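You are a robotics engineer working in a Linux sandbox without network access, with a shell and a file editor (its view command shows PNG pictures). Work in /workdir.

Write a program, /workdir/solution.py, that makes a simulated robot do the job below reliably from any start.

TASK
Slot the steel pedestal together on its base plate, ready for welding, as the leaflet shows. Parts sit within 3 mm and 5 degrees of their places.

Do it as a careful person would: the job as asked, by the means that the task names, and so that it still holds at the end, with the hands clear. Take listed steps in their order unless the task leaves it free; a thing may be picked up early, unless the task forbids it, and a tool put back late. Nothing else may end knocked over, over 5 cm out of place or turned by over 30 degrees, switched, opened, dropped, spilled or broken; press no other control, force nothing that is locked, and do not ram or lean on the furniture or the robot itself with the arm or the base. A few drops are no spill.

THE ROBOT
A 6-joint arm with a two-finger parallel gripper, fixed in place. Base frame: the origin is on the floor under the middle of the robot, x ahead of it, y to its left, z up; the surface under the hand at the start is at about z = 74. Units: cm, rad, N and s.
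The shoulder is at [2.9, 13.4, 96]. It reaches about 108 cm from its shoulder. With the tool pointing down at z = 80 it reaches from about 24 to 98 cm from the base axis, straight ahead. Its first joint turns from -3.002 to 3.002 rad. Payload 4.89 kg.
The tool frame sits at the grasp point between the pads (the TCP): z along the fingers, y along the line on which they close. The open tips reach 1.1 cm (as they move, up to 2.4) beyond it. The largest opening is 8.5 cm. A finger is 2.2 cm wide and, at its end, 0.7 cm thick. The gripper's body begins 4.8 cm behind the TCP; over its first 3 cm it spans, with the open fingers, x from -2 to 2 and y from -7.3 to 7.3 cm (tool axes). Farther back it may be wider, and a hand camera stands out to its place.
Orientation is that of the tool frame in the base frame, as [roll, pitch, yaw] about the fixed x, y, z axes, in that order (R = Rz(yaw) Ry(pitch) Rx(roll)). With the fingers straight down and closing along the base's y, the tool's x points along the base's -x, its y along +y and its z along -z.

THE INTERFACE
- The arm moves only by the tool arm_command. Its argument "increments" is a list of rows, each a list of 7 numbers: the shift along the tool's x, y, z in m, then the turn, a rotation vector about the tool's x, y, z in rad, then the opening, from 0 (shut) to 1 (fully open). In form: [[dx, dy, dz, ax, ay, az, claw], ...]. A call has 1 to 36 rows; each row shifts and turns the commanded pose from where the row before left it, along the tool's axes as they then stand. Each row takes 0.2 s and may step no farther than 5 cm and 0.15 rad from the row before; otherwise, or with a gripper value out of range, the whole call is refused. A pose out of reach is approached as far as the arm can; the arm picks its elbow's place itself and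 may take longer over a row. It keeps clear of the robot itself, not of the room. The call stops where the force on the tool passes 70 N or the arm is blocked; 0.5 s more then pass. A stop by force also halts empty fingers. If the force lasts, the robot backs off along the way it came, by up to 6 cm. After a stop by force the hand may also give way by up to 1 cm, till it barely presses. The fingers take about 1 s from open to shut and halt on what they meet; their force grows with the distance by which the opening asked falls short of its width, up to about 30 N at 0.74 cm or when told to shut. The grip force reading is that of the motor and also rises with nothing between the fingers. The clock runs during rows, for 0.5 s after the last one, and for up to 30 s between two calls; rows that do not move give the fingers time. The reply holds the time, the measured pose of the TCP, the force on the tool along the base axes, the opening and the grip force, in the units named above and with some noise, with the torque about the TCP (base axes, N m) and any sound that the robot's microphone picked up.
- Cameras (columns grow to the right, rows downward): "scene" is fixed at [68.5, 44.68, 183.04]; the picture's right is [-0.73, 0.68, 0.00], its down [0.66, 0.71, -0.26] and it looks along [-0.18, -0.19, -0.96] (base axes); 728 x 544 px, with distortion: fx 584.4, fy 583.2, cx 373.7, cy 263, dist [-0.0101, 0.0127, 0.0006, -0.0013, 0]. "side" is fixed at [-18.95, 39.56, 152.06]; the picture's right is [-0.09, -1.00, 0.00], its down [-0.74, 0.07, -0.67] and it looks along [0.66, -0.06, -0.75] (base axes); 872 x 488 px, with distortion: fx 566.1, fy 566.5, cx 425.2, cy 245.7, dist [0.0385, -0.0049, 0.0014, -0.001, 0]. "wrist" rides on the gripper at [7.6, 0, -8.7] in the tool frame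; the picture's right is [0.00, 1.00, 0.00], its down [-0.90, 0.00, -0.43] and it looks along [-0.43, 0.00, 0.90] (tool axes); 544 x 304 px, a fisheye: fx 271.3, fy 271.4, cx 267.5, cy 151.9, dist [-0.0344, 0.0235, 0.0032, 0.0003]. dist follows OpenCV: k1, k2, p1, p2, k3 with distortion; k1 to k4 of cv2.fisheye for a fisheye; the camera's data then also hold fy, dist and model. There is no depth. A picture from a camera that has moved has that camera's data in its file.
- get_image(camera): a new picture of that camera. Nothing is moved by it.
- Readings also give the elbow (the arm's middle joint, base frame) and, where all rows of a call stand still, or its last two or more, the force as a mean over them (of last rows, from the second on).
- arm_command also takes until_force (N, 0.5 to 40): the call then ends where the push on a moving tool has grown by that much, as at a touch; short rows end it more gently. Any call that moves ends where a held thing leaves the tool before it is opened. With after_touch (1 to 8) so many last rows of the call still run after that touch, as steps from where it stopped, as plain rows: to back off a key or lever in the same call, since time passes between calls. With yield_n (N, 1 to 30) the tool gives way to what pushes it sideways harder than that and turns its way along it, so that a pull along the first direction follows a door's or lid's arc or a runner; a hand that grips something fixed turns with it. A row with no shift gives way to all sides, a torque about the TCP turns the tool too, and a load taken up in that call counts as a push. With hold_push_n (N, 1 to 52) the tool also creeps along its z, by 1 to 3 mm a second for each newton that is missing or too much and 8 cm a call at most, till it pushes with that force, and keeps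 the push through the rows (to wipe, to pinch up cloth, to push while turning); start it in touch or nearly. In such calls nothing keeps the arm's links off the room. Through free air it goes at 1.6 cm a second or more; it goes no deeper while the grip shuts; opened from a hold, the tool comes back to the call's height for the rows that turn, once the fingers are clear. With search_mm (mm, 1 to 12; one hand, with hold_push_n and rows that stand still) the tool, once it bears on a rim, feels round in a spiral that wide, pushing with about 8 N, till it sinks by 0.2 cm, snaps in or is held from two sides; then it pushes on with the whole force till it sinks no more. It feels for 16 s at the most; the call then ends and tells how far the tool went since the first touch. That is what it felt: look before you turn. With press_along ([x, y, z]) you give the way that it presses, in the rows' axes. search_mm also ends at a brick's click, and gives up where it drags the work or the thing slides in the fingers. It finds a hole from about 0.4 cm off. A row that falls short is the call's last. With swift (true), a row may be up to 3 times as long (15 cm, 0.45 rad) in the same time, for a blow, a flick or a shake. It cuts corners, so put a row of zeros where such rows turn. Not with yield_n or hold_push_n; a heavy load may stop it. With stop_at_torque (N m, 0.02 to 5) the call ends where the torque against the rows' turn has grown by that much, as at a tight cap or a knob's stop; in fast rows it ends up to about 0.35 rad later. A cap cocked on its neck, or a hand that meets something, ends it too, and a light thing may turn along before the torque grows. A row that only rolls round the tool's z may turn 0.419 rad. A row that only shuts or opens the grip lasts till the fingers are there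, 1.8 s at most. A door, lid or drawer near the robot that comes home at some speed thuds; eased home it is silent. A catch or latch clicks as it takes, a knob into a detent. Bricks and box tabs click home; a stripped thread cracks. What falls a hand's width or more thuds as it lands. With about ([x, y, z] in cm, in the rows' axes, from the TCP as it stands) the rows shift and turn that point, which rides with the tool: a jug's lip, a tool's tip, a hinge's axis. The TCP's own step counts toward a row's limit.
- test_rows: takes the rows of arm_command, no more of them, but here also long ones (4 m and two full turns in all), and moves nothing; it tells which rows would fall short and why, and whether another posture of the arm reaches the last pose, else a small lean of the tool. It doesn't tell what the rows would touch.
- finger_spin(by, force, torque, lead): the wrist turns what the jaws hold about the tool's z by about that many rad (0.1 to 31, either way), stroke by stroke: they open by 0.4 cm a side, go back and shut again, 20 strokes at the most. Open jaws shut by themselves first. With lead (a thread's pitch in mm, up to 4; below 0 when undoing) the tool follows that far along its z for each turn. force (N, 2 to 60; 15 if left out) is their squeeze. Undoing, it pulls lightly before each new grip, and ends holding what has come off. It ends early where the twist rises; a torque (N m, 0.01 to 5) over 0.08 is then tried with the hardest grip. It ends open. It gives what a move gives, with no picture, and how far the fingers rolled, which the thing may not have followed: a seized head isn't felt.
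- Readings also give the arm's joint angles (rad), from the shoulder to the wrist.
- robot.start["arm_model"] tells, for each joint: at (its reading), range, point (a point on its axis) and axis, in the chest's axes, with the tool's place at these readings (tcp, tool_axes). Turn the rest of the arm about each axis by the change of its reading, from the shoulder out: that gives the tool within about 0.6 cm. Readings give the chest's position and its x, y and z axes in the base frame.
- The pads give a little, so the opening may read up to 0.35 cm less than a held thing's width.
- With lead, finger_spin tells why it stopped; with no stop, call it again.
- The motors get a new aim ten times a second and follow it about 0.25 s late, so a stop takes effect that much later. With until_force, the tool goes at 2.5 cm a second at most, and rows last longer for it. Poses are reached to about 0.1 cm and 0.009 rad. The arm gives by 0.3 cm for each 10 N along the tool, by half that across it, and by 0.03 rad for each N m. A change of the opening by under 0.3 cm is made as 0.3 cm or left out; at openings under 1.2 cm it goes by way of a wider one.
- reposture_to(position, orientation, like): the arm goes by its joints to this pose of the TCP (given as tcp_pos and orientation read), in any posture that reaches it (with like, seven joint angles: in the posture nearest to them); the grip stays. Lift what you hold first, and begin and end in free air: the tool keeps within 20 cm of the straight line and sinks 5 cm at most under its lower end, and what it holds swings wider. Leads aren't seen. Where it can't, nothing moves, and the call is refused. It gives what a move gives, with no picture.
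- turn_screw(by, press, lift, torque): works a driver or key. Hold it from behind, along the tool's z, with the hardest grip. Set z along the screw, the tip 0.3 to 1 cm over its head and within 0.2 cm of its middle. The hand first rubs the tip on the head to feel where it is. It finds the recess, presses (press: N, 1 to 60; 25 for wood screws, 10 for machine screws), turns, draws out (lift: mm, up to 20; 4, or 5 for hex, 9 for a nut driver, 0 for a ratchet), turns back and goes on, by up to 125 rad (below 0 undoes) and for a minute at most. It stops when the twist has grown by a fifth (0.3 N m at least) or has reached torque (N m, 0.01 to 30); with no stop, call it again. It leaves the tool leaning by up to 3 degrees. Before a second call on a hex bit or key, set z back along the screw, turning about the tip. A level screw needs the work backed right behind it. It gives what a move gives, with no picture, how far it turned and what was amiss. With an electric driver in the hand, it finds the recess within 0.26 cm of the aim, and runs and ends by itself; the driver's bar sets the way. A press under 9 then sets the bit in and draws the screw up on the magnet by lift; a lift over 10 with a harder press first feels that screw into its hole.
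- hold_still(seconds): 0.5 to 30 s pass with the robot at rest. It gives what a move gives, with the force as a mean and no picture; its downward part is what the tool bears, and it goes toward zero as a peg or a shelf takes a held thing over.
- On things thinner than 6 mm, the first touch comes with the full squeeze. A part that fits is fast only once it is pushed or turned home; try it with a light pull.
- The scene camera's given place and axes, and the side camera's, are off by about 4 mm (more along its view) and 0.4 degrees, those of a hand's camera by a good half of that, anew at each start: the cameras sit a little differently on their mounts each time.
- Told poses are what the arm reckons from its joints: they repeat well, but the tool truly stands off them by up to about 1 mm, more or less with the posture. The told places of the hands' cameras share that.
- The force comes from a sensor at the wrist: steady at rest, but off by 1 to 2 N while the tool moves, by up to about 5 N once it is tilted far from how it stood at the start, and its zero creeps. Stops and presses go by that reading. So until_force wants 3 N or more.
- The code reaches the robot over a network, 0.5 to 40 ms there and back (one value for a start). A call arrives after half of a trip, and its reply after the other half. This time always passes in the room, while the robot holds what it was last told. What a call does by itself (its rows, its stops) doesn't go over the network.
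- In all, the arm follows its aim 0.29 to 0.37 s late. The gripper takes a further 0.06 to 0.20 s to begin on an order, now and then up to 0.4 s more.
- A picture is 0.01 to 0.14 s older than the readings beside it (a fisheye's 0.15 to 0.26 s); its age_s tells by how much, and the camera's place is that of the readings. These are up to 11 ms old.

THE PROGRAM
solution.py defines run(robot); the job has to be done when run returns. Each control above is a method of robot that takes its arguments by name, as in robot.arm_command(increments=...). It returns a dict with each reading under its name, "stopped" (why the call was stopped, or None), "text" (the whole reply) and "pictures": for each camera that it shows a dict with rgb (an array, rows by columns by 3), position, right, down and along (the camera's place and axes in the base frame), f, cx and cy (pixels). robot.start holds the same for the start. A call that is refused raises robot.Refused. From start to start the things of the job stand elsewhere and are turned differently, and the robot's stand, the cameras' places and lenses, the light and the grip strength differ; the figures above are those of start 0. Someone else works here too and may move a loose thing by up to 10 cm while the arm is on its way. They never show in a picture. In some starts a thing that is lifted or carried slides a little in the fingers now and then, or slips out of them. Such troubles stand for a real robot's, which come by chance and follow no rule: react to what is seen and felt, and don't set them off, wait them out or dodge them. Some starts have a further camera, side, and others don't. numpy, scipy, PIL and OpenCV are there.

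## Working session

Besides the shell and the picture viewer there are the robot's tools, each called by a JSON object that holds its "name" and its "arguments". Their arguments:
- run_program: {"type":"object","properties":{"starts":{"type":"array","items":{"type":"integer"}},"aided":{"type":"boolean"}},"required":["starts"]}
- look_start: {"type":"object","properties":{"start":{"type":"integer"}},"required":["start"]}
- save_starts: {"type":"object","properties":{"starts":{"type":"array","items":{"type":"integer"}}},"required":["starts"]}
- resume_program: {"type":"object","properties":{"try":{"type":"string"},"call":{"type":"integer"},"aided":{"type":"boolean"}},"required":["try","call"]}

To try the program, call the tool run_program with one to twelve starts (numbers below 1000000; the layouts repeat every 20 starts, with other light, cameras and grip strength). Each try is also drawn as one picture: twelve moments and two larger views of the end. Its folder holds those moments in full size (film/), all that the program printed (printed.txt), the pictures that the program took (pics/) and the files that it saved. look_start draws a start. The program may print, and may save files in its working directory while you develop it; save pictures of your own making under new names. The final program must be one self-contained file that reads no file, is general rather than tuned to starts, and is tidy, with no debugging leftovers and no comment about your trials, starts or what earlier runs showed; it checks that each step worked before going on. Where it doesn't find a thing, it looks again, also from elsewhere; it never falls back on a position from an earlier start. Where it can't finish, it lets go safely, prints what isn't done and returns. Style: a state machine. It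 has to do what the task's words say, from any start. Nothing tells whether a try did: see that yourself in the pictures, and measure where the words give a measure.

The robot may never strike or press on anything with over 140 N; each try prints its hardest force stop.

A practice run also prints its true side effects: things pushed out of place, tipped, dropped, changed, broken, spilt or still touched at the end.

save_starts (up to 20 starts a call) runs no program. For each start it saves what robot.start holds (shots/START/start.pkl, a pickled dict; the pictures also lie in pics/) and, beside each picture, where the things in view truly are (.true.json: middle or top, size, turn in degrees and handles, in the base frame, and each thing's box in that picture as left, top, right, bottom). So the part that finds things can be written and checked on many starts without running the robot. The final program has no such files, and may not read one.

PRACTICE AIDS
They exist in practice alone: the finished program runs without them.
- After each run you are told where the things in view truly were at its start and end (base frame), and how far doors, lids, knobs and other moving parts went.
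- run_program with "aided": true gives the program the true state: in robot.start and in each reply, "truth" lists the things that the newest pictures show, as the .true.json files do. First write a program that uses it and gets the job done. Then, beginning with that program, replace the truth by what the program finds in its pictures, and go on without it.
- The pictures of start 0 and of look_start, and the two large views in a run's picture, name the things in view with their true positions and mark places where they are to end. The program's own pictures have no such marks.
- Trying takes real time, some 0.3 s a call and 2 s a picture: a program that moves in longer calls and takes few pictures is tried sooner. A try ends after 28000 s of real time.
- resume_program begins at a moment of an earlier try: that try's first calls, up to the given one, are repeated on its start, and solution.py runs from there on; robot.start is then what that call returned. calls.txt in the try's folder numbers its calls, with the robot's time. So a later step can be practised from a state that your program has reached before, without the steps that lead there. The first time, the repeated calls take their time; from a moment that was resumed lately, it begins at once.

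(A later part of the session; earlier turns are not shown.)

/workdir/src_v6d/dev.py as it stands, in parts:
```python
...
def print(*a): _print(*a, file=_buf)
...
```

{"name": "run_program", "arguments": {"starts": [205,206,207,208,209,210,211,212,213,214,215,216]}}

```text
start 205: the program ran to its end; ended at 759 s after 446 calls; force stops 0; side effects: none; picture: runs/055_start205/film.png
truly, at the start (base frame, cm): long web middle [38.2, 60.8, 77.7], turned -45.0 degrees; long web middle [34.6, 57.3, 77.7], turned -45.0 degrees; cross rib middle [75.3, 23.7, 76.9], turned -45.0 degrees; cross rib middle [71.8, 20.2, 76.9], turned -45.0 degrees; cross rib middle [68.2, 16.6, 76.9], turned -45.0 degrees; end plate middle [26.2, 55.9, 77.4], turned -45.0 degrees; end plate middle [33.2, 48.8, 77.4], turned -45.0 degrees; slotted top plate middle [66.1, 7.4, 76.6], turned -45.0 degrees; wide bush middle [80.5, 27.2, 75.2], turned -40.0 degrees; wide bush middle [54.1, 8.4, 75.2], turned -90.0 degrees; lifting lug middle [22.3, 50.6, 76.8], turned -45.0 degrees; lifting lug middle [27.9, 44.9, 76.8], turned -45.0 degrees; corner boss middle [92.9, 15.3, 75.2], turned -144.0 degrees; corner boss middle [62.8, 1.9, 75.2], turned 26.0 degrees; corner boss middle [88.7, 20.9, 75.2], turned -19.0 degrees; corner boss middle [78.9, -0.7, 75.2], turned -141.0 degrees
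truly, at the end (base frame, cm): long web middle [51.6, 34.7, 77.3], turned -45.0 degrees; long web middle [54.4, 37.5, 77.3], turned -45.0 degrees; cross rib middle [49.2, 40.0, 77.5], turned 45.0 degrees; cross rib middle [53.1, 36.1, 77.5], turned 45.0 degrees; cross rib middle [56.9, 32.2, 77.5], turned 45.0 degrees; end plate middle [58.5, 30.6, 77.0], turned -135.0 degrees; end plate middle [47.5, 41.6, 77.0], turned -135.0 degrees; slotted top plate middle [53.0, 36.1, 80.2], turned -45.0 degrees; wide bush middle [51.1, 38.1, 80.8], turned -30.0 degrees; wide bush middle [55.0, 34.1, 80.8], turned -59.0 degrees; lifting lug middle [58.0, 31.2, 81.9], turned -135.0 degrees; lifting lug middle [48.1, 41.0, 81.9], turned -135.0 degrees; corner boss middle [42.1, 39.7, 75.3], turned -111.0 degrees; corner boss middle [49.4, 47.1, 75.3], turned 66.0 degrees; corner boss middle [64.0, 32.4, 75.3], turned -9.0 degrees; corner boss middle [56.6, 25.1, 75.3], turned -82.0 degrees

start 206: the program ran to its end; ended at 749 s after 427 calls; force stops 0; side effects: none; picture: runs/055_start206/film.png
truly, at the start (base frame, cm): long web middle [31.1, 60.8, 77.7], turned -45.0 degrees; long web middle [27.6, 57.3, 77.7], turned -45.0 degrees; cross rib middle [68.2, 23.7, 76.9], turned -45.0 degrees; cross rib middle [64.7, 20.2, 76.9], turned -45.0 degrees; cross rib middle [61.2, 16.6, 76.9], turned -45.0 degrees; end plate middle [19.1, 55.9, 77.4], turned -45.0 degrees; end plate middle [26.2, 48.8, 77.4], turned -45.0 degrees; slotted top plate middle [59.0, 7.4, 76.6], turned -45.0 degrees; wide bush middle [80.5, 2.2, 75.2], turned 57.0 degrees; wide bush middle [70.5, 30.3, 75.2], turned -144.0 degrees; lifting lug middle [15.2, 50.6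, 76.8], turned -45.0 degrees; lifting lug middle [20.9, 44.9, 76.8], turned -45.0 degrees; corner boss middle [77.2, 30.3, 75.2], turned -113.0 degrees; corner boss middle [81.6, 20.4, 75.2], turned 40.0 degrees; corner boss middle [55.4, 25.0, 75.2], turned -33.0 degrees; corner boss middle [82.0, -3.2, 75.2], turned 33.0 degrees
truly, at the end (base frame, cm): long web middle [44.6, 34.6, 77.3], turned -45.0 degrees; long web middle [47.4, 37.5, 77.3], turned -45.0 degrees; cross rib middle [42.1, 39.9, 77.5], turned 45.0 degrees; cross rib middle [46.0, 36.1, 77.5], turned 45.0 degrees; cross rib middle [49.9, 32.2, 77.5], turned 45.0 degrees; end plate middle [51.5, 30.6, 77.0], turned -135.0 degrees; end plate middle [40.5, 41.6, 77.0], turned -135.0 degrees; slotted top plate middle [46.0, 36.0, 80.2], turned -45.0 degrees; wide bush middle [47.9, 34.1, 80.8], turned 87.0 degrees; wide bush middle [44.1, 38.0, 80.8], turned -124.0 degrees; lifting lug middle [51.0, 31.1, 81.9], turned -135.0 degrees; lifting lug middle [41.0, 41.0, 81.9], turned -135.0 degrees; corner boss middle [42.4, 47.0, 75.3], turned -76.0 degrees; corner boss middle [35.0, 39.7, 75.3], turned 67.0 degrees; corner boss middle [49.6, 25.1, 75.3], turned 27.0 degrees; corner boss middle [56.9, 32.4, 75.3], turned 63.0 degrees

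start 207: the program ran to its end; ended at 874 s after 485 calls; force stops 0; side effects: none; picture: runs/055_start207/film.png
truly, at the start (base frame, cm): long web middle [34.6, 57.3, 77.7], turned -45.0 degrees; long web middle [31.1, 53.7, 77.7], turned -45.0 degrees; cross rib middle [71.8, 20.2, 76.9], turned -45.0 degrees; cross rib middle [68.2, 16.6, 76.9], turned -45.0 degrees; cross rib middle [64.7, 13.1, 76.9], turned -45.0 degrees; end plate middle [22.6, 52.3, 77.4], turned -45.0 degrees; end plate middle [29.7, 45.3, 77.4], turned -45.0 degrees; slotted top plate middle [62.6, 3.9, 76.6], turned -45.0 degrees; wide bush middle [84.6, 5.2, 75.2], turned 136.0 degrees; wide bush middle [37.3, 24.4, 75.2], turned -55.0 degrees; lifting lug middle [18.7, 47.0, 76.8], turned -45.0 degrees; lifting lug middle [24.4, 41.4, 76.8], turned -45.0 degrees; corner boss middle [84.7, 22.1, 75.2], turned -147.0 degrees; corner boss middle [88.7, 0.0, 75.2], turned 146.0 degrees; corner boss middle [46.4, 11.8, 75.2], turned -7.0 degrees; corner boss middle [46.0, 20.3, 75.2], turned -55.0 degrees
truly, at the end (base frame, cm): long web middle [48.1, 31.1, 77.3], turned -45.0 degrees; long web middle [50.9, 33.9, 77.3], turned -45.0 degrees; cross rib middle [45.6, 36.4, 77.5], turned 45.0 degrees; cross rib middle [49.5, 32.5, 77.5], turned 45.0 degrees; cross rib middle [53.4, 28.6, 77.5], turned 45.0 degrees; end plate middle [55.0, 27.1, 77.0], turned -135.0 degrees; end plate middle [44.0, 38.0, 77.0], turned -135.0 degrees; slotted top plate middle [49.5, 32.5, 80.2], turned -45.0 degrees; wide bush middle [51.5, 30.6, 80.8], turned 166.0 degrees; wide bush middle [47.6, 34.5, 80.8], turned -42.0 degrees; lifting lug middle [54.5, 27.6,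 81.9], turned -135.0 degrees; lifting lug middle [44.6, 37.5, 81.9], turned -135.0 degrees; corner boss middle [53.1, 21.6, 75.3], turned -108.0 degrees; corner boss middle [38.5, 36.2, 75.3], turned -170.0 degrees; corner boss middle [45.9, 43.5, 75.3], turned 39.0 degrees; corner boss middle [60.5, 28.9, 75.3], turned -52.0 degrees
trouble: stopped in row 7: the held thing left the tool; the commanded pose is now the measured one

start 208: the program ran to its end; ended at 880 s after 484 calls; force stops 0; side effects: none; picture: runs/055_start208/film.png
truly, at the start (base frame, cm): long web middle [27.6, 71.4, 77.7], turned -45.0 degrees; long web middle [24.0, 67.9, 77.7], turned -45.0 degrees; cross rib middle [64.7, 34.3, 76.9], turned -45.0 degrees; cross rib middle [61.2, 30.8, 76.9], turned -45.0 degrees; cross rib middle [57.6, 27.2, 76.9], turned -45.0 degrees; end plate middle [15.6, 66.5, 77.4], turned -45.0 degrees; end plate middle [22.6, 59.4, 77.4], turned -45.0 degrees; slotted top plate middle [55.5, 18.0, 76.6], turned -45.0 degrees; wide bush middle [84.9, 16.8, 75.2], turned 91.0 degrees; wide bush middle [68.7, 37.0, 75.2], turned -24.0 degrees; lifting lug middle [11.7, 61.2, 76.8], turned -45.0 degrees; lifting lug middle [17.3, 55.5, 76.8], turned -45.0 degrees; corner boss middle [63.6, 47.0, 75.2], turned 98.0 degrees; corner boss middle [42.6, 21.9, 75.2], turned 92.0 degrees; corner boss middle [67.0, 8.2, 75.2], turned -118.0 degrees; corner boss middle [77.8, 31.0, 75.2], turned -131.0 degrees
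truly, at the end (base frame, cm): long web middle [41.0, 45.2, 77.3], turned -45.0 degrees; long web middle [43.8, 48.1, 77.3], turned -45.0 degrees; cross rib middle [38.5, 50.6, 77.5], turned 45.0 degrees; cross rib middle [42.4, 46.7, 77.5], turned 45.0 degrees; cross rib middle [46.3, 42.8, 77.5], turned 45.0 degrees; end plate middle [47.9, 41.2, 77.0], turned -135.0 degrees; end plate middle [36.9, 52.1, 77.0], turned -135.0 degrees; slotted top plate middle [42.4, 46.7, 80.2], turned -45.0 degrees; wide bush middle [44.4, 44.8, 80.8], turned 121.0 degrees; wide bush middle [40.5, 48.6, 80.8], turned -5.0 degrees; lifting lug middle [47.3, 41.7, 81.9], turned -135.0 degrees; lifting lug middle [37.5, 51.6, 81.9], turned -135.0 degrees; corner boss middle [31.5, 50.3, 75.3], turned 118.0 degrees; corner boss middle [38.8, 57.7, 75.3], turned 117.0 degrees; corner boss middle [53.4, 43.1, 75.3], turned -78.0 degrees; corner boss middle [46.1, 35.7, 75.3], turned -166.0 degrees
trouble: stopped in row 20: the held thing left the tool; the commanded pose is now the measured one

start 209: the program ran to its end; ended at 736 s after 433 calls; force stops 0; side effects: none; picture: runs/055_start209/film.png
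truly, at the start (base frame, cm): long web middle [41.7, 71.4, 77.7], turned -45.0 degrees; long web middle [38.2, 67.9, 77.7], turned -45.0 degrees; cross rib middle [78.8, 34.3, 76.9], turned -45.0 degrees; cross rib middle [75.3, 30.8, 76.9], turned -45.0 degrees; cross rib middle [71.8, 27.2, 76.9], turned -45.0 degrees; end plate middle [29.7, 66.5, 77.4], turned -45.0 degrees; end plate middle [36.8, 59.4, 77.4], turned -45.0 degrees; slotted top plate middle [69.6, 18.0, 76.6], turned -45.0 degrees; wide bush middle [80.8, 41.4, 75.2], turned -162.0 degrees; wide bush middle [91.3, 43.9, 75.2], turned -61.0 degrees; lifting lug middle [25.8, 61.2, 76.8], turned -45.0 degrees; lifting lug middle [31.5, 55.5, 76.8], turned -45.0 degrees; corner boss middle [87.9, 11.6, 75.2], turned -46.0 degrees; corner boss middle [65.4, 34.9, 75.2], turned 75.0 degrees; corner boss middle [46.0, 40.8, 75.2], turned -162.0 degrees; corner boss middle [65.6, 11.3, 75.2], turned -23.0 degrees
truly, at the end (base frame, cm): long web middle [55.2, 45.3, 77.3], turned -45.0 degrees; long web middle [58.0, 48.1, 77.3], turned -45.0 degrees; cross rib middle [52.7, 50.6, 77.5], turned 45.0 degrees; cross rib middle [56.6, 46.7, 77.5], turned 45.0 degrees; cross rib middle [60.5, 42.8, 77.5], turned 45.0 degrees; end plate middle [62.1, 41.2, 77.0], turned -135.0 degrees; end plate middle [51.0, 52.2, 77.0], turned -135.0 degrees; slotted top plate middle [56.6, 46.7, 80.2], turned -45.0 degrees; wide bush middle [54.7, 48.6, 80.8], turned -142.0 degrees; wide bush middle [58.5, 44.7, 80.8], turned -47.0 degrees; lifting lug middle [61.5, 41.8, 81.9], turned -135.0 degrees; lifting lug middle [51.6, 51.6, 81.9], turned -135.0 degrees; corner boss middle [67.5, 43.0, 75.3], turned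 -19.0 degrees; corner boss middle [53.0, 57.7, 75.3], turned 136.0 degrees; corner boss middle [45.6, 50.3, 75.3], turned -155.0 degrees; corner boss middle [60.2, 35.8, 75.3], turned 23.0 degrees

start 210: the program ran to its end; ended at 732 s after 439 calls; force stops 0; side effects: none; picture: runs/055_start210/film.png
truly, at the start (base frame, cm): long web middle [20.5, 71.4, 77.7], turned -45.0 degrees; long web middle [17.0, 67.9, 77.7], turned -45.0 degrees; cross rib middle [57.6, 34.3, 76.9], turned -45.0 degrees; cross rib middle [54.1, 30.8, 76.9], turned -45.0 degrees; cross rib middle [50.6, 27.2, 76.9], turned -45.0 degrees; end plate middle [8.5, 66.5, 77.4], turned -45.0 degrees; end plate middle [15.6, 59.4, 77.4], turned -45.0 degrees; slotted top plate middle [48.4, 18.0, 76.6], turned -45.0 degrees; wide bush middle [57.4, 39.8, 75.2], turned 112.0 degrees; wide bush middle [63.4, 34.3, 75.2], turned -30.0 degrees; lifting lug middle [4.6, 61.2, 76.8], turned -45.0 degrees; lifting lug middle [10.3, 55.5, 76.8], turned -45.0 degrees; corner boss middle [73.8, 42.0, 75.2], turned 26.0 degrees; corner boss middle [70.4, 28.8, 75.2], turned 170.0 degrees; corner boss middle [60.4, 7.9, 75.2], turned -5.0 degrees; corner boss middle [45.1, 11.4, 75.2], turned 92.0 degrees
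truly, at the end (base frame, cm): long web middle [33.9, 45.2, 77.3], turned -45.0 degrees; long web middle [36.8, 48.1, 77.3], turned -45.0 degrees; cross rib middle [31.5, 50.5, 77.5], turned 45.0 degrees; cross rib middle [35.4, 46.7, 77.5], turned 45.0 degrees; cross rib middle [39.3, 42.8, 77.5], turned 45.0 degrees; end plate middle [40.8, 41.1, 77.0], turned -135.0 degrees; end plate middle [29.8, 52.2, 77.0], turned -135.0 degrees; slotted top plate middle [35.3, 46.7, 80.2], turned -45.0 degrees; wide bush middle [33.4, 48.6, 80.8], turned 132.0 degrees; wide bush middle [37.3, 44.8, 80.8], turned -8.0 degrees; lifting lug middle [40.3, 41.7, 81.9], turned -135.0 degrees; lifting lug middle [30.4, 51.6, 81.9], turned -135.0 degrees; corner boss middle [46.4, 43.0, 75.3], turned 56.0 degrees; corner boss middle [31.7, 57.6, 75.3], turned -153.0 degrees; corner boss middle [39.0, 35.7, 75.3], turned 47.0 degrees; corner boss middle [24.4, 50.3, 75.3], turned 110.0 degrees

start 211: the program ran to its end; ended at 795 s after 467 calls; force stops 0; side effects: none; picture: runs/055_start211/film.png
truly, at the start (base frame, cm): long web middle [34.6, 64.4, 77.7], turned -45.0 degrees; long web middle [31.1, 60.8, 77.7], turned -45.0 degrees; cross rib middle [71.8, 27.2, 76.9], turned -45.0 degrees; cross rib middle [68.2, 23.7, 76.9], turned -45.0 degrees; cross rib middle [64.7, 20.2, 76.9], turned -45.0 degrees; end plate middle [22.6, 59.4, 77.4], turned -45.0 degrees; end plate middle [29.7, 52.3, 77.4], turned -45.0 degrees; slotted top plate middle [62.6, 11.0, 76.6], turned -45.0 degrees; wide bush middle [51.1, 22.2, 75.2], turned -156.0 degrees; wide bush middle [58.9, 3.3, 75.2], turned -115.0 degrees; lifting lug middle [18.7, 54.1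, 76.8], turned -45.0 degrees; lifting lug middle [24.4, 48.4, 76.8], turned -45.0 degrees; corner boss middle [83.9, 8.0, 75.2], turned -53.0 degrees; corner boss middle [91.3, 16.5, 75.2], turned 132.0 degrees; corner boss middle [44.5, 28.6, 75.2], turned -124.0 degrees; corner boss middle [63.7, 31.6, 75.2], turned 110.0 degrees
truly, at the end (base frame, cm): long web middle [48.1, 38.2, 77.3], turned -45.0 degrees; long web middle [50.9, 41.0, 77.3], turned -45.0 degrees; cross rib middle [45.6, 43.5, 77.5], turned 45.0 degrees; cross rib middle [49.5, 39.6, 77.5], turned 45.0 degrees; cross rib middle [53.4, 35.7, 77.5], turned 45.0 degrees; end plate middle [55.0, 34.1, 77.0], turned -135.0 degrees; end plate middle [44.0, 45.1, 77.0], turned -135.0 degrees; slotted top plate middle [49.5, 39.6, 80.2], turned -45.0 degrees; wide bush middle [47.6, 41.6, 80.8], turned -138.0 degrees; wide bush middle [51.5, 37.7, 80.8], turned -74.0 degrees; lifting lug middle [54.5, 34.7, 81.9], turned -135.0 degrees; lifting lug middle [44.5, 44.6, 81.9], turned -135.0 degrees; corner boss middle [53.1, 28.7, 75.3], turned -5.0 degrees; corner boss middle [60.5, 36.0, 75.3], turned 149.0 degrees; corner boss middle [38.5, 43.3, 75.3], turned -105.0 degrees; corner boss middle [45.9, 50.6, 75.3], turned -157.0 degrees
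trouble: the part is not between the fingers

start 212: the program ran to its end; ended at 1186 s after 665 calls; force stops 0; side effects: none; picture: runs/055_start212/film.png
truly, at the start (base frame, cm): long web middle [27.6, 64.3, 77.7], turned -45.0 degrees; long web middle [24.0, 60.8, 77.7], turned -45.0 degrees; cross rib middle [64.7, 27.2, 76.9], turned -45.0 degrees; cross rib middle [61.2, 23.7, 76.9], turned -45.0 degrees; cross rib middle [57.6, 20.2, 76.9], turned -45.0 degrees; end plate middle [15.6, 59.4, 77.4], turned -45.0 degrees; end plate middle [22.6, 52.3, 77.4], turned -45.0 degrees; slotted top plate middle [55.5, 11.0, 76.6], turned -45.0 degrees; wide bush middle [46.3, 9.8, 75.2], turned 89.0 degrees; wide bush middle [38.7, 26.7, 75.2], turned -48.0 degrees; lifting lug middle [11.7, 54.1, 76.8], turned -45.0 degrees; lifting lug middle [17.3, 48.4, 76.8], turned -45.0 degrees; corner boss middle [72.4, 30.6, 75.2], turned 7.0 degrees; corner boss middle [78.4, 26.6, 75.2], turned 49.0 degrees; corner boss middle [56.6, 41.6, 75.2], turned 156.0 degrees; corner boss middle [54.1, 1.6, 75.2], turned 30.0 degrees
truly, at the end (base frame, cm): long web middle [41.0, 38.2, 77.3], turned -45.0 degrees; long web middle [43.9, 41.0, 77.3], turned -45.0 degrees; cross rib middle [38.5, 43.5, 77.5], turned 45.0 degrees; cross rib middle [42.4, 39.6, 77.5], turned 45.0 degrees; cross rib middle [46.3, 35.7, 77.5], turned 45.0 degrees; end plate middle [47.9, 34.1, 77.0], turned -135.0 degrees; end plate middle [36.9, 45.1, 77.0], turned -135.0 degrees; slotted top plate middle [42.5, 39.6, 80.2], turned -45.0 degrees; wide bush middle [40.5, 41.5, 80.8], turned 126.0 degrees; wide bush middle [44.4, 37.6, 80.8], turned -39.0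 degrees; lifting lug middle [47.4, 34.6, 81.9], turned -135.0 degrees; lifting lug middle [37.5, 44.5, 81.9], turned -135.0 degrees; corner boss middle [38.9, 50.5, 75.3], turned 42.0 degrees; corner boss middle [46.0, 28.7, 75.3], turned 57.0 degrees; corner boss middle [31.5, 43.2, 75.3], turned 125.0 degrees; corner boss middle [53.4, 36.0, 75.3], turned 70.0 degrees
trouble: stopped in row 14: the held thing left the tool; the commanded pose is now the measured one
trouble: stopped in row 4: the held thing left the tool; the commanded pose is now the measured one
trouble: stopped in row 6: the held thing left the tool; the commanded pose is now the measured one

start 213: the program ran to its end; ended at 825 s after 481 calls; force stops 0; side effects: none; picture: runs/055_start213/film.png
truly, at the start (base frame, cm): long web middle [31.1, 60.8, 77.7], turned -45.0 degrees; long web middle [27.6, 57.3, 77.7], turned -45.0 degrees; cross rib middle [68.2, 23.7, 76.9], turned -45.0 degrees; cross rib middle [64.7, 20.2, 76.9], turned -45.0 degrees; cross rib middle [61.2, 16.6, 76.9], turned -45.0 degrees; end plate middle [19.1, 55.9, 77.4], turned -45.0 degrees; end plate middle [26.2, 48.8, 77.4], turned -45.0 degrees; slotted top plate middle [59.0, 7.4, 76.6], turned -45.0 degrees; wide bush middle [76.5, 3.4, 75.2], turned -115.0 degrees; wide bush middle [63.6, -5.8, 75.2], turned 50.0 degrees; lifting lug middle [15.2, 50.6, 76.8], turned -45.0 degrees; lifting lug middle [20.9, 44.9, 76.8], turned -45.0 degrees; corner boss middle [58.6, 37.8, 75.2], turned 174.0 degrees; corner boss middle [82.7, 33.3, 75.2], turned -7.0 degrees; corner boss middle [70.9, 29.8, 75.2], turned 46.0 degrees; corner boss middle [89.1, 17.1, 75.2], turned -11.0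 degrees
truly, at the end (base frame, cm): long web middle [44.6, 34.7, 77.3], turned -45.0 degrees; long web middle [47.4, 37.5, 77.3], turned -45.0 degrees; cross rib middle [42.1, 40.0, 77.5], turned 45.0 degrees; cross rib middle [46.0, 36.1, 77.5], turned 45.0 degrees; cross rib middle [49.9, 32.2, 77.5], turned 45.0 degrees; end plate middle [51.5, 30.6, 77.0], turned -135.0 degrees; end plate middle [40.4, 41.5, 77.0], turned -135.0 degrees; slotted top plate middle [46.0, 36.1, 80.2], turned -45.0 degrees; wide bush middle [44.0, 38.1, 80.8], turned -73.0 degrees; wide bush middle [48.0, 34.1, 80.8], turned 93.0 degrees; lifting lug middle [51.0, 31.2, 81.9], turned -135.0 degrees; lifting lug middle [41.0, 41.0, 81.9], turned -135.0 degrees; corner boss middle [56.9, 32.5, 75.3], turned 174.0 degrees; corner boss middle [35.0, 39.7, 75.3], turned 13.0 degrees; corner boss middle [49.6, 25.1, 75.3], turned 76.0 degrees; corner boss middle [42.4, 47.0, 75.3], turned 34.0 degrees
trouble: stopped in row 14: the held thing left the tool; the commanded pose is now the measured one

start 214: the program ran to its end; ended at 748 s after 431 calls; force stops 0; side effects: none; picture: runs/055_start214/film.png
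truly, at the start (base frame, cm): long web middle [31.1, 75.0, 77.7], turned -45.0 degrees; long web middle [27.6, 71.4, 77.7], turned -45.0 degrees; cross rib middle [68.2, 37.8, 76.9], turned -45.0 degrees; cross rib middle [64.7, 34.3, 76.9], turned -45.0 degrees; cross rib middle [61.2, 30.8, 76.9], turned -45.0 degrees; end plate middle [19.1, 70.0, 77.4], turned -45.0 degrees; end plate middle [26.2, 62.9, 77.4], turned -45.0 degrees; slotted top plate middle [59.0, 21.6, 76.6], turned -45.0 degrees; wide bush middle [69.2, 8.6, 75.2], turned -105.0 degrees; wide bush middle [58.1, 39.9, 75.2], turned -17.0 degrees; lifting lug middle [15.2, 64.7, 76.8], turned -45.0 degrees; lifting lug middle [20.8, 59.0, 76.8], turned -45.0 degrees; corner boss middle [71.5, 14.3, 75.2], turned 1.0 degrees; corner boss middle [63.7, 52.6, 75.2], turned 108.0 degrees; corner boss middle [84.3, 40.7, 75.2], turned -59.0 degrees; corner boss middle [88.7, 22.7, 75.2], turned 88.0 degrees
truly, at the end (base frame, cm): long web middle [44.6, 48.8, 77.3], turned -45.0 degrees; long web middle [47.4, 51.6, 77.3], turned -45.0 degrees; cross rib middle [42.1, 54.1, 77.5], turned 45.0 degrees; cross rib middle [46.0, 50.2, 77.5], turned 45.0 degrees; cross rib middle [49.9, 46.3, 77.5], turned 45.0 degrees; end plate middle [51.4, 44.7, 77.0], turned -135.0 degrees; end plate middle [40.5, 55.7, 77.0], turned -135.0 degrees; slotted top plate middle [46.0, 50.2, 80.2], turned -45.0 degrees; wide bush middle [47.9, 48.2, 80.8], turned -65.0 degrees; wide bush middle [44.1, 52.1, 80.8], turned 2.0 degrees; lifting lug middle [51.0, 45.2, 81.9], turned -135.0 degrees; lifting lug middle [41.0, 55.1, 81.9], turned -135.0 degrees; corner boss middle [35.0, 53.8, 75.3], turned 49.0 degrees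; corner boss middle [42.4, 61.2, 75.3], turned 129.0 degrees; corner boss middle [56.9, 46.6, 75.3], turned -39.0 degrees; corner boss middle [49.6, 39.2, 75.3], turned 128.0 degrees

start 215: the program ran to its end; ended at 1412 s after 763 calls; force stops 0; side effects: none; picture: runs/055_start215/film.png
truly, at the start (base frame, cm): long web middle [20.5, 71.4, 77.7], turned -45.0 degrees; long web middle [17.0, 67.9, 77.7], turned -45.0 degrees; cross rib middle [57.6, 34.3, 76.9], turned -45.0 degrees; cross rib middle [54.1, 30.8, 76.9], turned -45.0 degrees; cross rib middle [50.6, 27.2, 76.9], turned -45.0 degrees; end plate middle [8.5, 66.5, 77.4], turned -45.0 degrees; end plate middle [15.6, 59.4, 77.4], turned -45.0 degrees; slotted top plate middle [48.4, 18.0, 76.6], turned -45.0 degrees; wide bush middle [53.5, 53.8, 75.2], turned -19.0 degrees; wide bush middle [79.5, 30.0, 75.2], turned 18.0 degrees; lifting lug middle [4.6, 61.2, 76.8], turned -45.0 degrees; lifting lug middle [10.3, 55.5, 76.8], turned -45.0 degrees; corner boss middle [49.0, 6.7, 75.2], turned -113.0 degrees; corner boss middle [69.3, 14.2, 75.2], turned 1.0 degrees; corner boss middle [35.5, 31.0, 75.2], turned -64.0 degrees; corner boss middle [74.4, 31.0, 75.2], turned -144.0 degrees
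truly, at the end (base frame, cm): long web middle [33.9, 45.3, 77.3], turned -45.0 degrees; long web middle [36.8, 48.1, 77.3], turned -45.0 degrees; cross rib middle [31.5, 50.6, 77.5], turned 45.0 degrees; cross rib middle [39.3, 42.8, 77.5], turned 45.0 degrees; cross rib middle [35.4, 46.7, 77.5], turned 45.0 degrees; end plate middle [40.8, 41.2, 77.0], turned -135.0 degrees; end plate middle [29.8, 52.2, 77.0], turned -135.0 degrees; slotted top plate middle [35.4, 46.7, 80.2], turned -45.0 degrees; wide bush middle [37.3, 44.8, 80.8], turned -15.0 degrees; wide bush middle [33.4, 48.6, 80.8], turned 48.0 degrees; lifting lug middle [40.4, 41.7, 81.9], turned -135.0 degrees; lifting lug middle [30.4, 51.6, 81.9], turned -135.0 degrees; corner boss middle [46.3, 43.0, 75.3], turned -83.0 degrees; corner boss middle [39.0, 35.7, 75.3], turned 41.0 degrees; corner boss middle [24.4, 50.3, 75.3], turned -41.0 degrees; corner boss middle [31.7, 57.6, 75.3], turned -105.0 degrees
trouble: stopped in row 15: the held thing left the tool; the commanded pose is now the measured one
trouble: stopped in row 6: the held thing left the tool; the commanded pose is now the measured one
trouble: stopped in row 4: the held thing left the tool; the commanded pose is now the measured one
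trouble: stopped in row 29: the held thing left the tool; the commanded pose is now the measured one
trouble: stopped in row 8: the held thing left the tool; the commanded pose is now the measured one
trouble: stopped in row 12: the held thing left the tool; the commanded pose is now the measured one
trouble: stopped in row 13: the held thing left the tool; the commanded pose is now the measured one

start 216: the program ran to its end; ended at 757 s after 443 calls; force stops 0; side effects: none; picture: runs/055_start216/film.png
truly, at the start (base frame, cm): long web middle [24.0, 75.0, 77.7], turned -45.0 degrees; long web middle [20.5, 71.4, 77.7], turned -45.0 degrees; cross rib middle [61.2, 37.8, 76.9], turned -45.0 degrees; cross rib middle [57.6, 34.3, 76.9], turned -45.0 degrees; cross rib middle [54.1, 30.8, 76.9], turned -45.0 degrees; end plate middle [12.0, 70.0, 77.4], turned -45.0 degrees; end plate middle [19.1, 62.9, 77.4], turned -45.0 degrees; slotted top plate middle [52.0, 21.6, 76.6], turned -45.0 degrees; wide bush middle [48.7, 14.3, 75.2], turned -60.0 degrees; wide bush middle [79.8, 42.1, 75.2], turned 115.0 degrees; lifting lug middle [8.1, 64.7, 76.8], turned -45.0 degrees; lifting lug middle [13.8, 59.0, 76.8], turned -45.0 degrees; corner boss middle [73.2, 16.4, 75.2], turned 136.0 degrees; corner boss middle [74.2, 34.2, 75.2], turned -65.0 degrees; corner boss middle [55.7, 48.6, 75.2], turned 152.0 degrees; corner boss middle [70.6, 19.9, 75.2], turned 24.0 degrees
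truly, at the end (base frame, cm): long web middle [37.4, 48.8, 77.3], turned -45.0 degrees; long web middle [40.3, 51.6, 77.3], turned -45.0 degrees; cross rib middle [35.0, 54.1, 77.5], turned 45.0 degrees; cross rib middle [38.8, 50.2, 77.5], turned 45.0 degrees; cross rib middle [42.7, 46.3, 77.5], turned 45.0 degrees; end plate middle [44.4, 44.7, 77.0], turned -135.0 degrees; end plate middle [33.4, 55.7, 77.0], turned -135.0 degrees; slotted top plate middle [38.9, 50.2, 80.2], turned -45.0 degrees; wide bush middle [36.9, 52.2, 80.8], turned -19.0 degrees; wide bush middle [40.8, 48.3, 80.8], turned 135.0 degrees; lifting lug middle [43.8, 45.2, 81.9], turned -135.0 degrees; lifting lug middle [33.9, 55.2, 81.9], turned -135.0 degrees; corner boss middle [42.5, 39.3, 75.3], turned 179.0 degrees; corner boss middle [35.3, 61.2, 75.3], turned -28.0 degrees; corner boss middle [49.9, 46.6, 75.3], turned 158.0 degrees; corner boss middle [27.9, 53.8, 75.3], turned 76.0 degrees
```

```bash
cd /workdir && for d in runs/055_*; do echo "== $d"; cat $d/printed.txt | cut -c1-160 | tail -10; done; ls runs/055_start215; cmp solution.py final_v6d.py && echo same
```

```text
== runs/055_start205
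== runs/055_start206
== runs/055_start207
trouble: stopped in row 7: the held thing left the tool; the commanded pose is now the measured one
== runs/055_start208
trouble: stopped in row 20: the held thing left the tool; the commanded pose is now the measured one
== runs/055_start209
== runs/055_start210
== runs/055_start211
trouble: the part is not between the fingers
== runs/055_start212
trouble: stopped in row 14: the held thing left the tool; the commanded pose is now the measured one
trouble: stopped in row 4: the held thing left the tool; the commanded pose is now the measured one
trouble: stopped in row 6: the held thing left the tool; the commanded pose is now the measured one
== runs/055_start213
trouble: stopped in row 14: the held thing left the tool; the commanded pose is now the measured one
== runs/055_start214
== runs/055_start215
trouble: stopped in row 15: the held thing left the tool; the commanded pose is now the measured one
trouble: stopped in row 6: the held thing left the tool; the commanded pose is now the measured one
trouble: stopped in row 4: the held thing left the tool; the commanded pose is now the measured one
trouble: stopped in row 29: the held thing left the tool; the commanded pose is now the measured one
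trouble: stopped in row 8: the held thing left the tool; the commanded pose is now the measured one
trouble: stopped in row 12: the held thing left the tool; the commanded pose is now the measured one
trouble: stopped in row 13: the held thing left the tool; the commanded pose is now the measured one
== runs/055_start216
calls.txt
film
film.png
pics
printed.txt
solution.py
same
```

View /workdir/runs/055_start215/film.png

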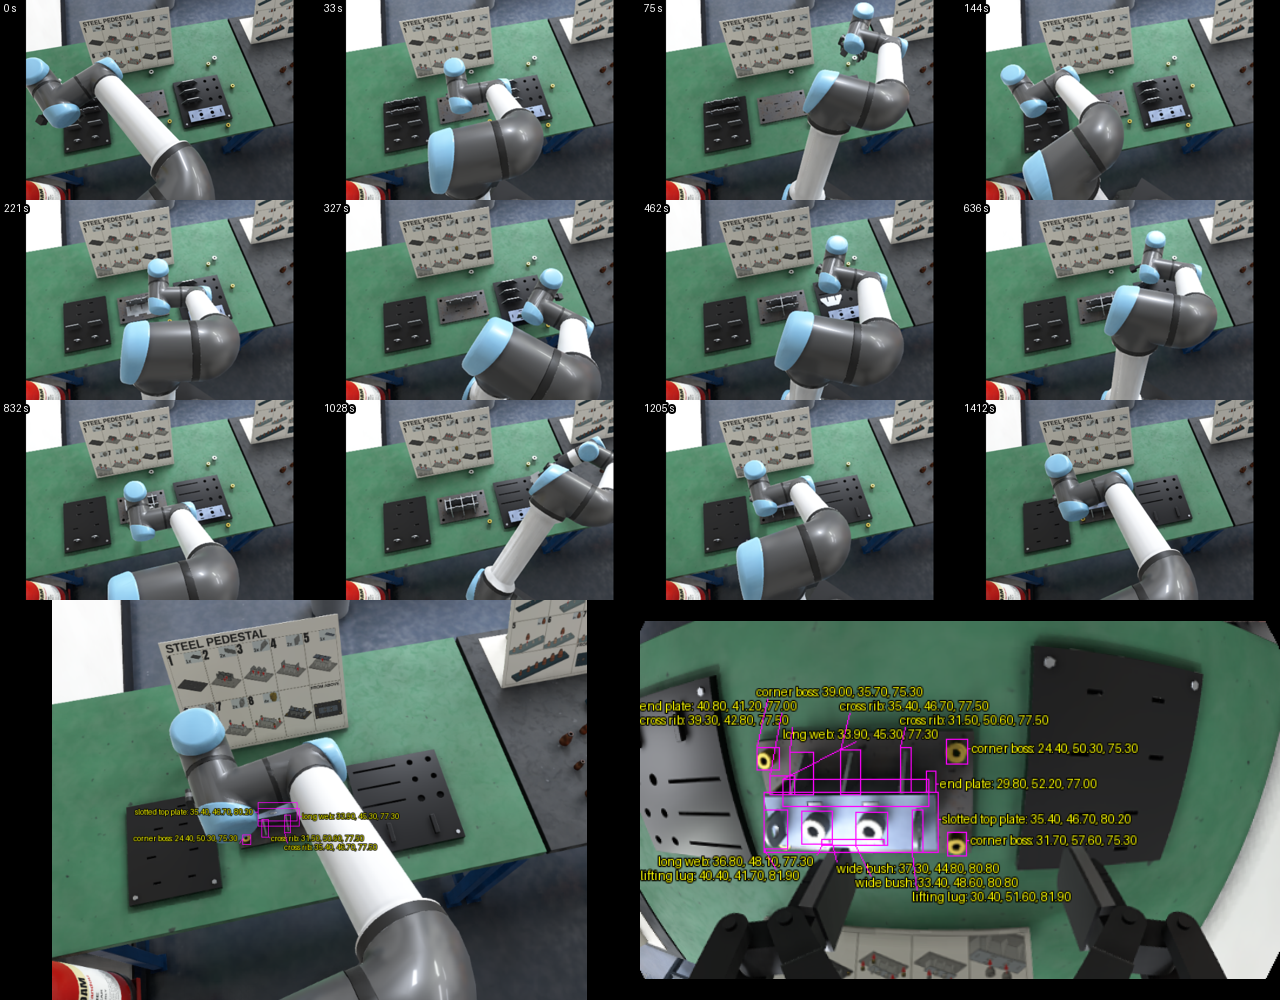

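View /workdir/runs/055_start212/film.png

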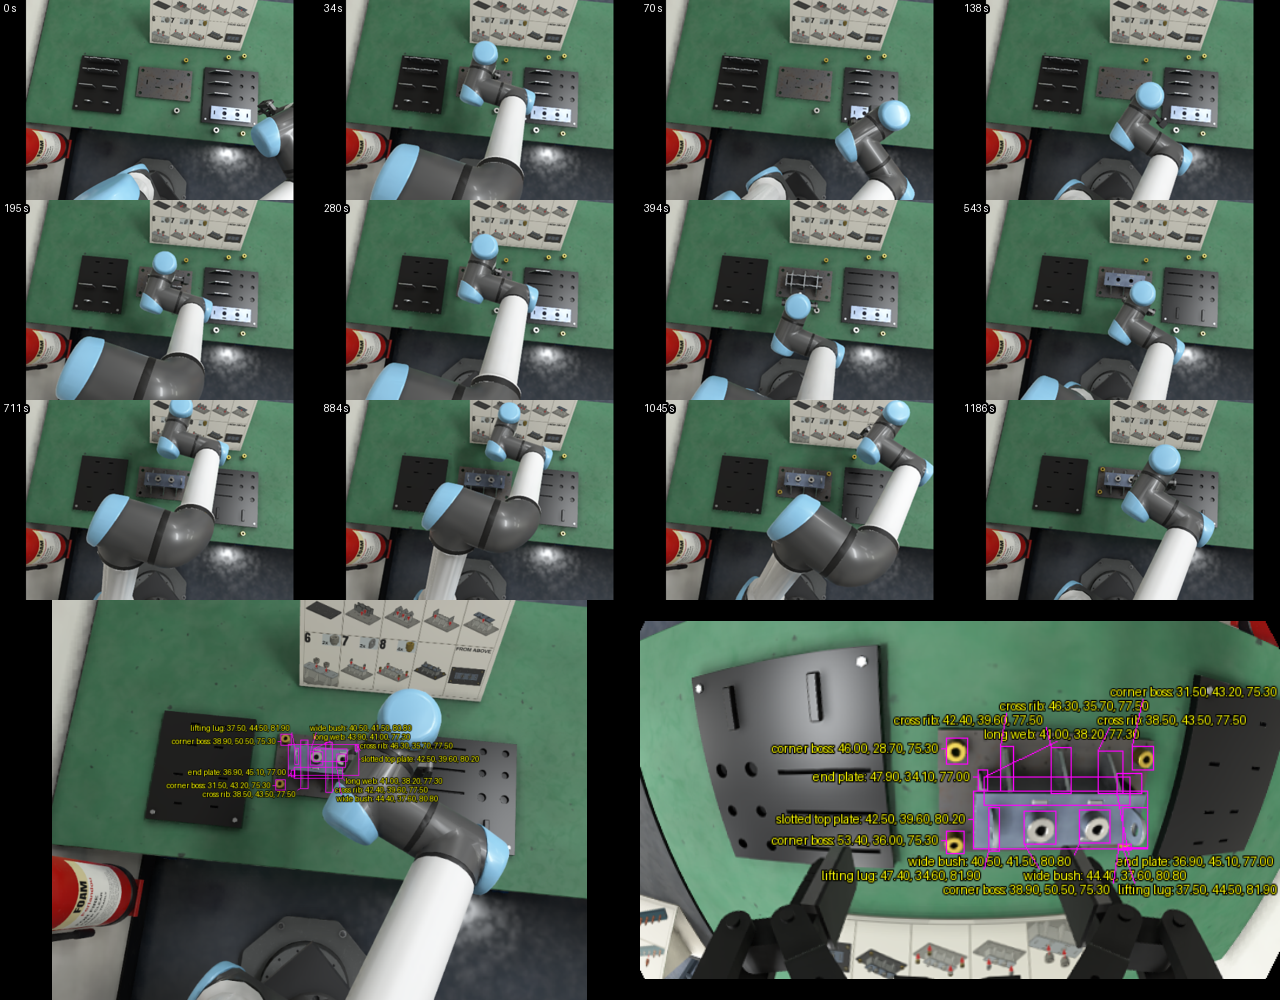

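```bash
cd /workdir && cat > chk55.py <<'EOF'
import numpy as np
E={
205:"51.6 34.7 54.4 37.5 49.2 40.0 53.1 36.1 56.9 32.2 58.5 30.6 47.5 41.6 53.0 36.1 51.1 38.1 55.0 34.1 58.0 31.2 48.1 41.0 42.1 39.7 49.4 47.1 64.0 32.4 56.6 25.1",
206:"44.6 34.6 47.4 37.5 42.1 39.9 46.0 36.1 49.9 32.2 51.5 30.6 40.5 41.6 46.0 36.0 47.9 34.1 44.1 38.0 51.0 31.1 41.0 41.0 42.4 47.0 35.0 39.7 49.6 25.1 56.9 32.4",
207:"48.1 31.1 50.9 33.9 45.6 36.4 49.5 32.5 53.4 28.6 55.0 27.1 44.0 38.0 49.5 32.5 51.5 30.6 47.6 34.5 54.5 27.6 44.6 37.5 53.1 21.6 38.5 36.2 45.9 43.5 60.5 28.9",
208:"41.0 45.2 43.8 48.1 38.5 50.6 42.4 46.7 46.3 42.8 47.9 41.2 36.9 52.1 42.4 46.7 44.4 44.8 40.5 48.6 47.3 41.7 37.5 51.6 31.5 50.3 38.8 57.7 53.4 43.1 46.1 35.7",
209:"55.2 45.3 58.0 48.1 52.7 50.6 56.6 46.7 60.5 42.8 62.1 41.2 51.0 52.2 56.6 46.7 54.7 48.6 58.5 44.7 61.5 41.8 51.6 51.6 67.5 43.0 53.0 57.7 45.6 50.3 60.2 35.8",
210:"33.9 45.2 36.8 48.1 31.5 50.5 35.4 46.7 39.3 42.8 40.8 41.1 29.8 52.2 35.3 46.7 33.4 48.6 37.3 44.8 40.3 41.7 30.4 51.6 46.4 43.0 31.7 57.6 39.0 35.7 24.4 50.3",
211:"48.1 38.2 50.9 41.0 45.6 43.5 49.5 39.6 53.4 35.7 55.0 34.1 44.0 45.1 49.5 39.6 47.6 41.6 51.5 37.7 54.5 34.7 44.5 44.6 53.1 28.7 60.5 36.0 38.5 43.3 45.9 50.6",
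212:"41.0 38.2 43.9 41.0 38.5 43.5 42.4 39.6 46.3 35.7 47.9 34.1 36.9 45.1 42.5 39.6 40.5 41.5 44.4 37.6 47.4 34.6 37.5 44.5 38.9 50.5 46.0 28.7 31.5 43.2 53.4 36.0",
213:"44.6 34.7 47.4 37.5 42.1 40.0 46.0 36.1 49.9 32.2 51.5 30.6 40.4 41.5 46.0 36.1 44.0 38.1 48.0 34.1 51.0 31.2 41.0 41.0 56.9 32.5 35.0 39.7 49.6 25.1 42.4 47.0",
214:"44.6 48.8 47.4 51.6 42.1 54.1 46.0 50.2 49.9 46.3 51.4 44.7 40.5 55.7 46.0 50.2 47.9 48.2 44.1 52.1 51.0 45.2 41.0 55.1 35.0 53.8 42.4 61.2 56.9 46.6 49.6 39.2",
215:"33.9 45.3 36.8 48.1 31.5 50.6 39.3 42.8 35.4 46.7 40.8 41.2 29.8 52.2 35.4 46.7 37.3 44.8 33.4 48.6 40.4 41.7 30.4 51.6 46.3 43.0 39.0 35.7 24.4 50.3 31.7 57.6",
216:"37.4 48.8 40.3 51.6 35.0 54.1 38.8 50.2 42.7 46.3 44.4 44.7 33.4 55.7 38.9 50.2 36.9 52.2 40.8 48.3 43.8 45.2 33.9 55.2 42.5 39.3 35.3 61.2 49.9 46.6 27.9 53.8"}
G=[(0,2,[(0,2),(0,-2)]),(2,5,[(0,0),(5.5,0),(-5.5,0)]),(5,7,[(7.8,0),(-7.8,0)]),(7,8,[(0,0)]),(8,10,[(2.75,0),(-2.75,0)]),(10,12,[(7,0),(-7,0)]),(12,16,[(a*10.35,b*5.2) for a in(1,-1) for b in(1,-1)])]
R=np.array([[1,-1],[1,1]])/2**.5
for s,t in E.items():
    p=np.array(t.split(),float).reshape(-1,2); q=(p-p[12:].mean(0))@R.T
    print(s,"worst %.1f mm"%(10*max(np.linalg.norm(q[a:b]-g,axis=1).min() for a,b,gs in G for g in gs)))
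EOF
python3 chk55.py; grep -n "not between the fingers" -B12 -A3 src/p6_job.py; head -3 runs/055_start211/calls.txt | cut -c1-250; ls runs/055_start211/pics | wc -l
```

```text
205 worst 0.8 mm
206 worst 0.8 mm
207 worst 0.7 mm
208 worst 1.2 mm
209 worst 1.0 mm
210 worst 1.0 mm
211 worst 0.7 mm
212 worst 1.3 mm
213 worst 1.1 mm
214 worst 0.9 mm
215 worst 1.0 mm
216 worst 1.0 mm
56-        for side in sides:
57-            hand = self.world.viewpoint(place, side, distance)
58-            if hand is not None:
59-                self.travel(hand)
60-                pictures.append(self.arm.look())
61-        return pictures
62-
63-    def holding(self):
64-        return abs(self.arm.width - self.plan.grip.width) < 0.3
65-
66-    def check_hold(self):
67-        if not self.holding():
68:            raise Trouble("the part is not between the fingers")
69-
70-    def missing(self, kind):
71-        return sum(seat.kind is kind for seat in self.world.empty) > sum(part.kind is kind for part in self.world.loose)
1 0.9 s arm_command
2 5.7 s arm_command
3 5.7 s get_image
200
```

View /workdir/runs/055_start211/film.png

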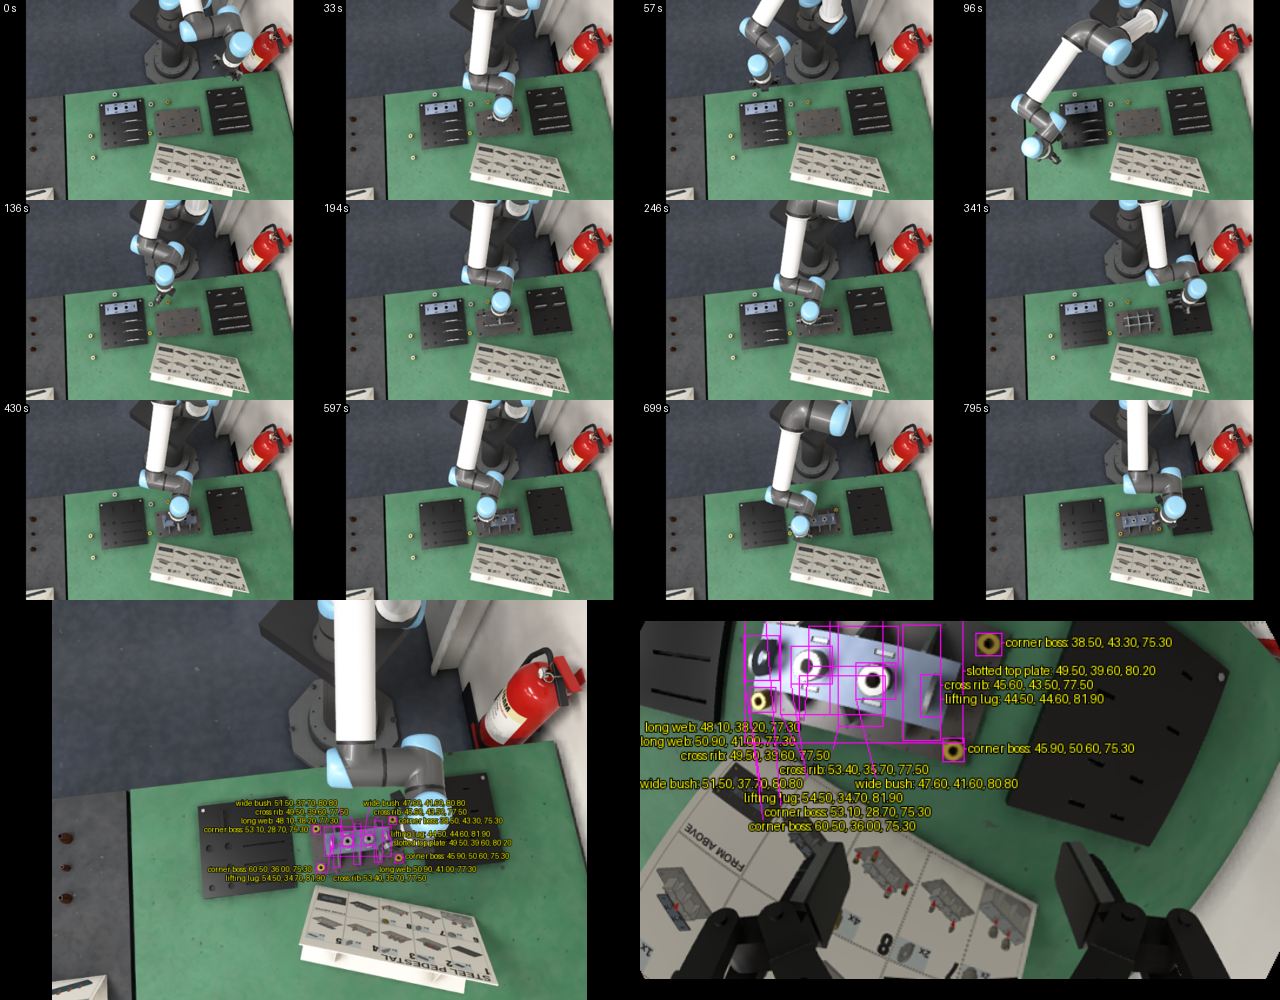

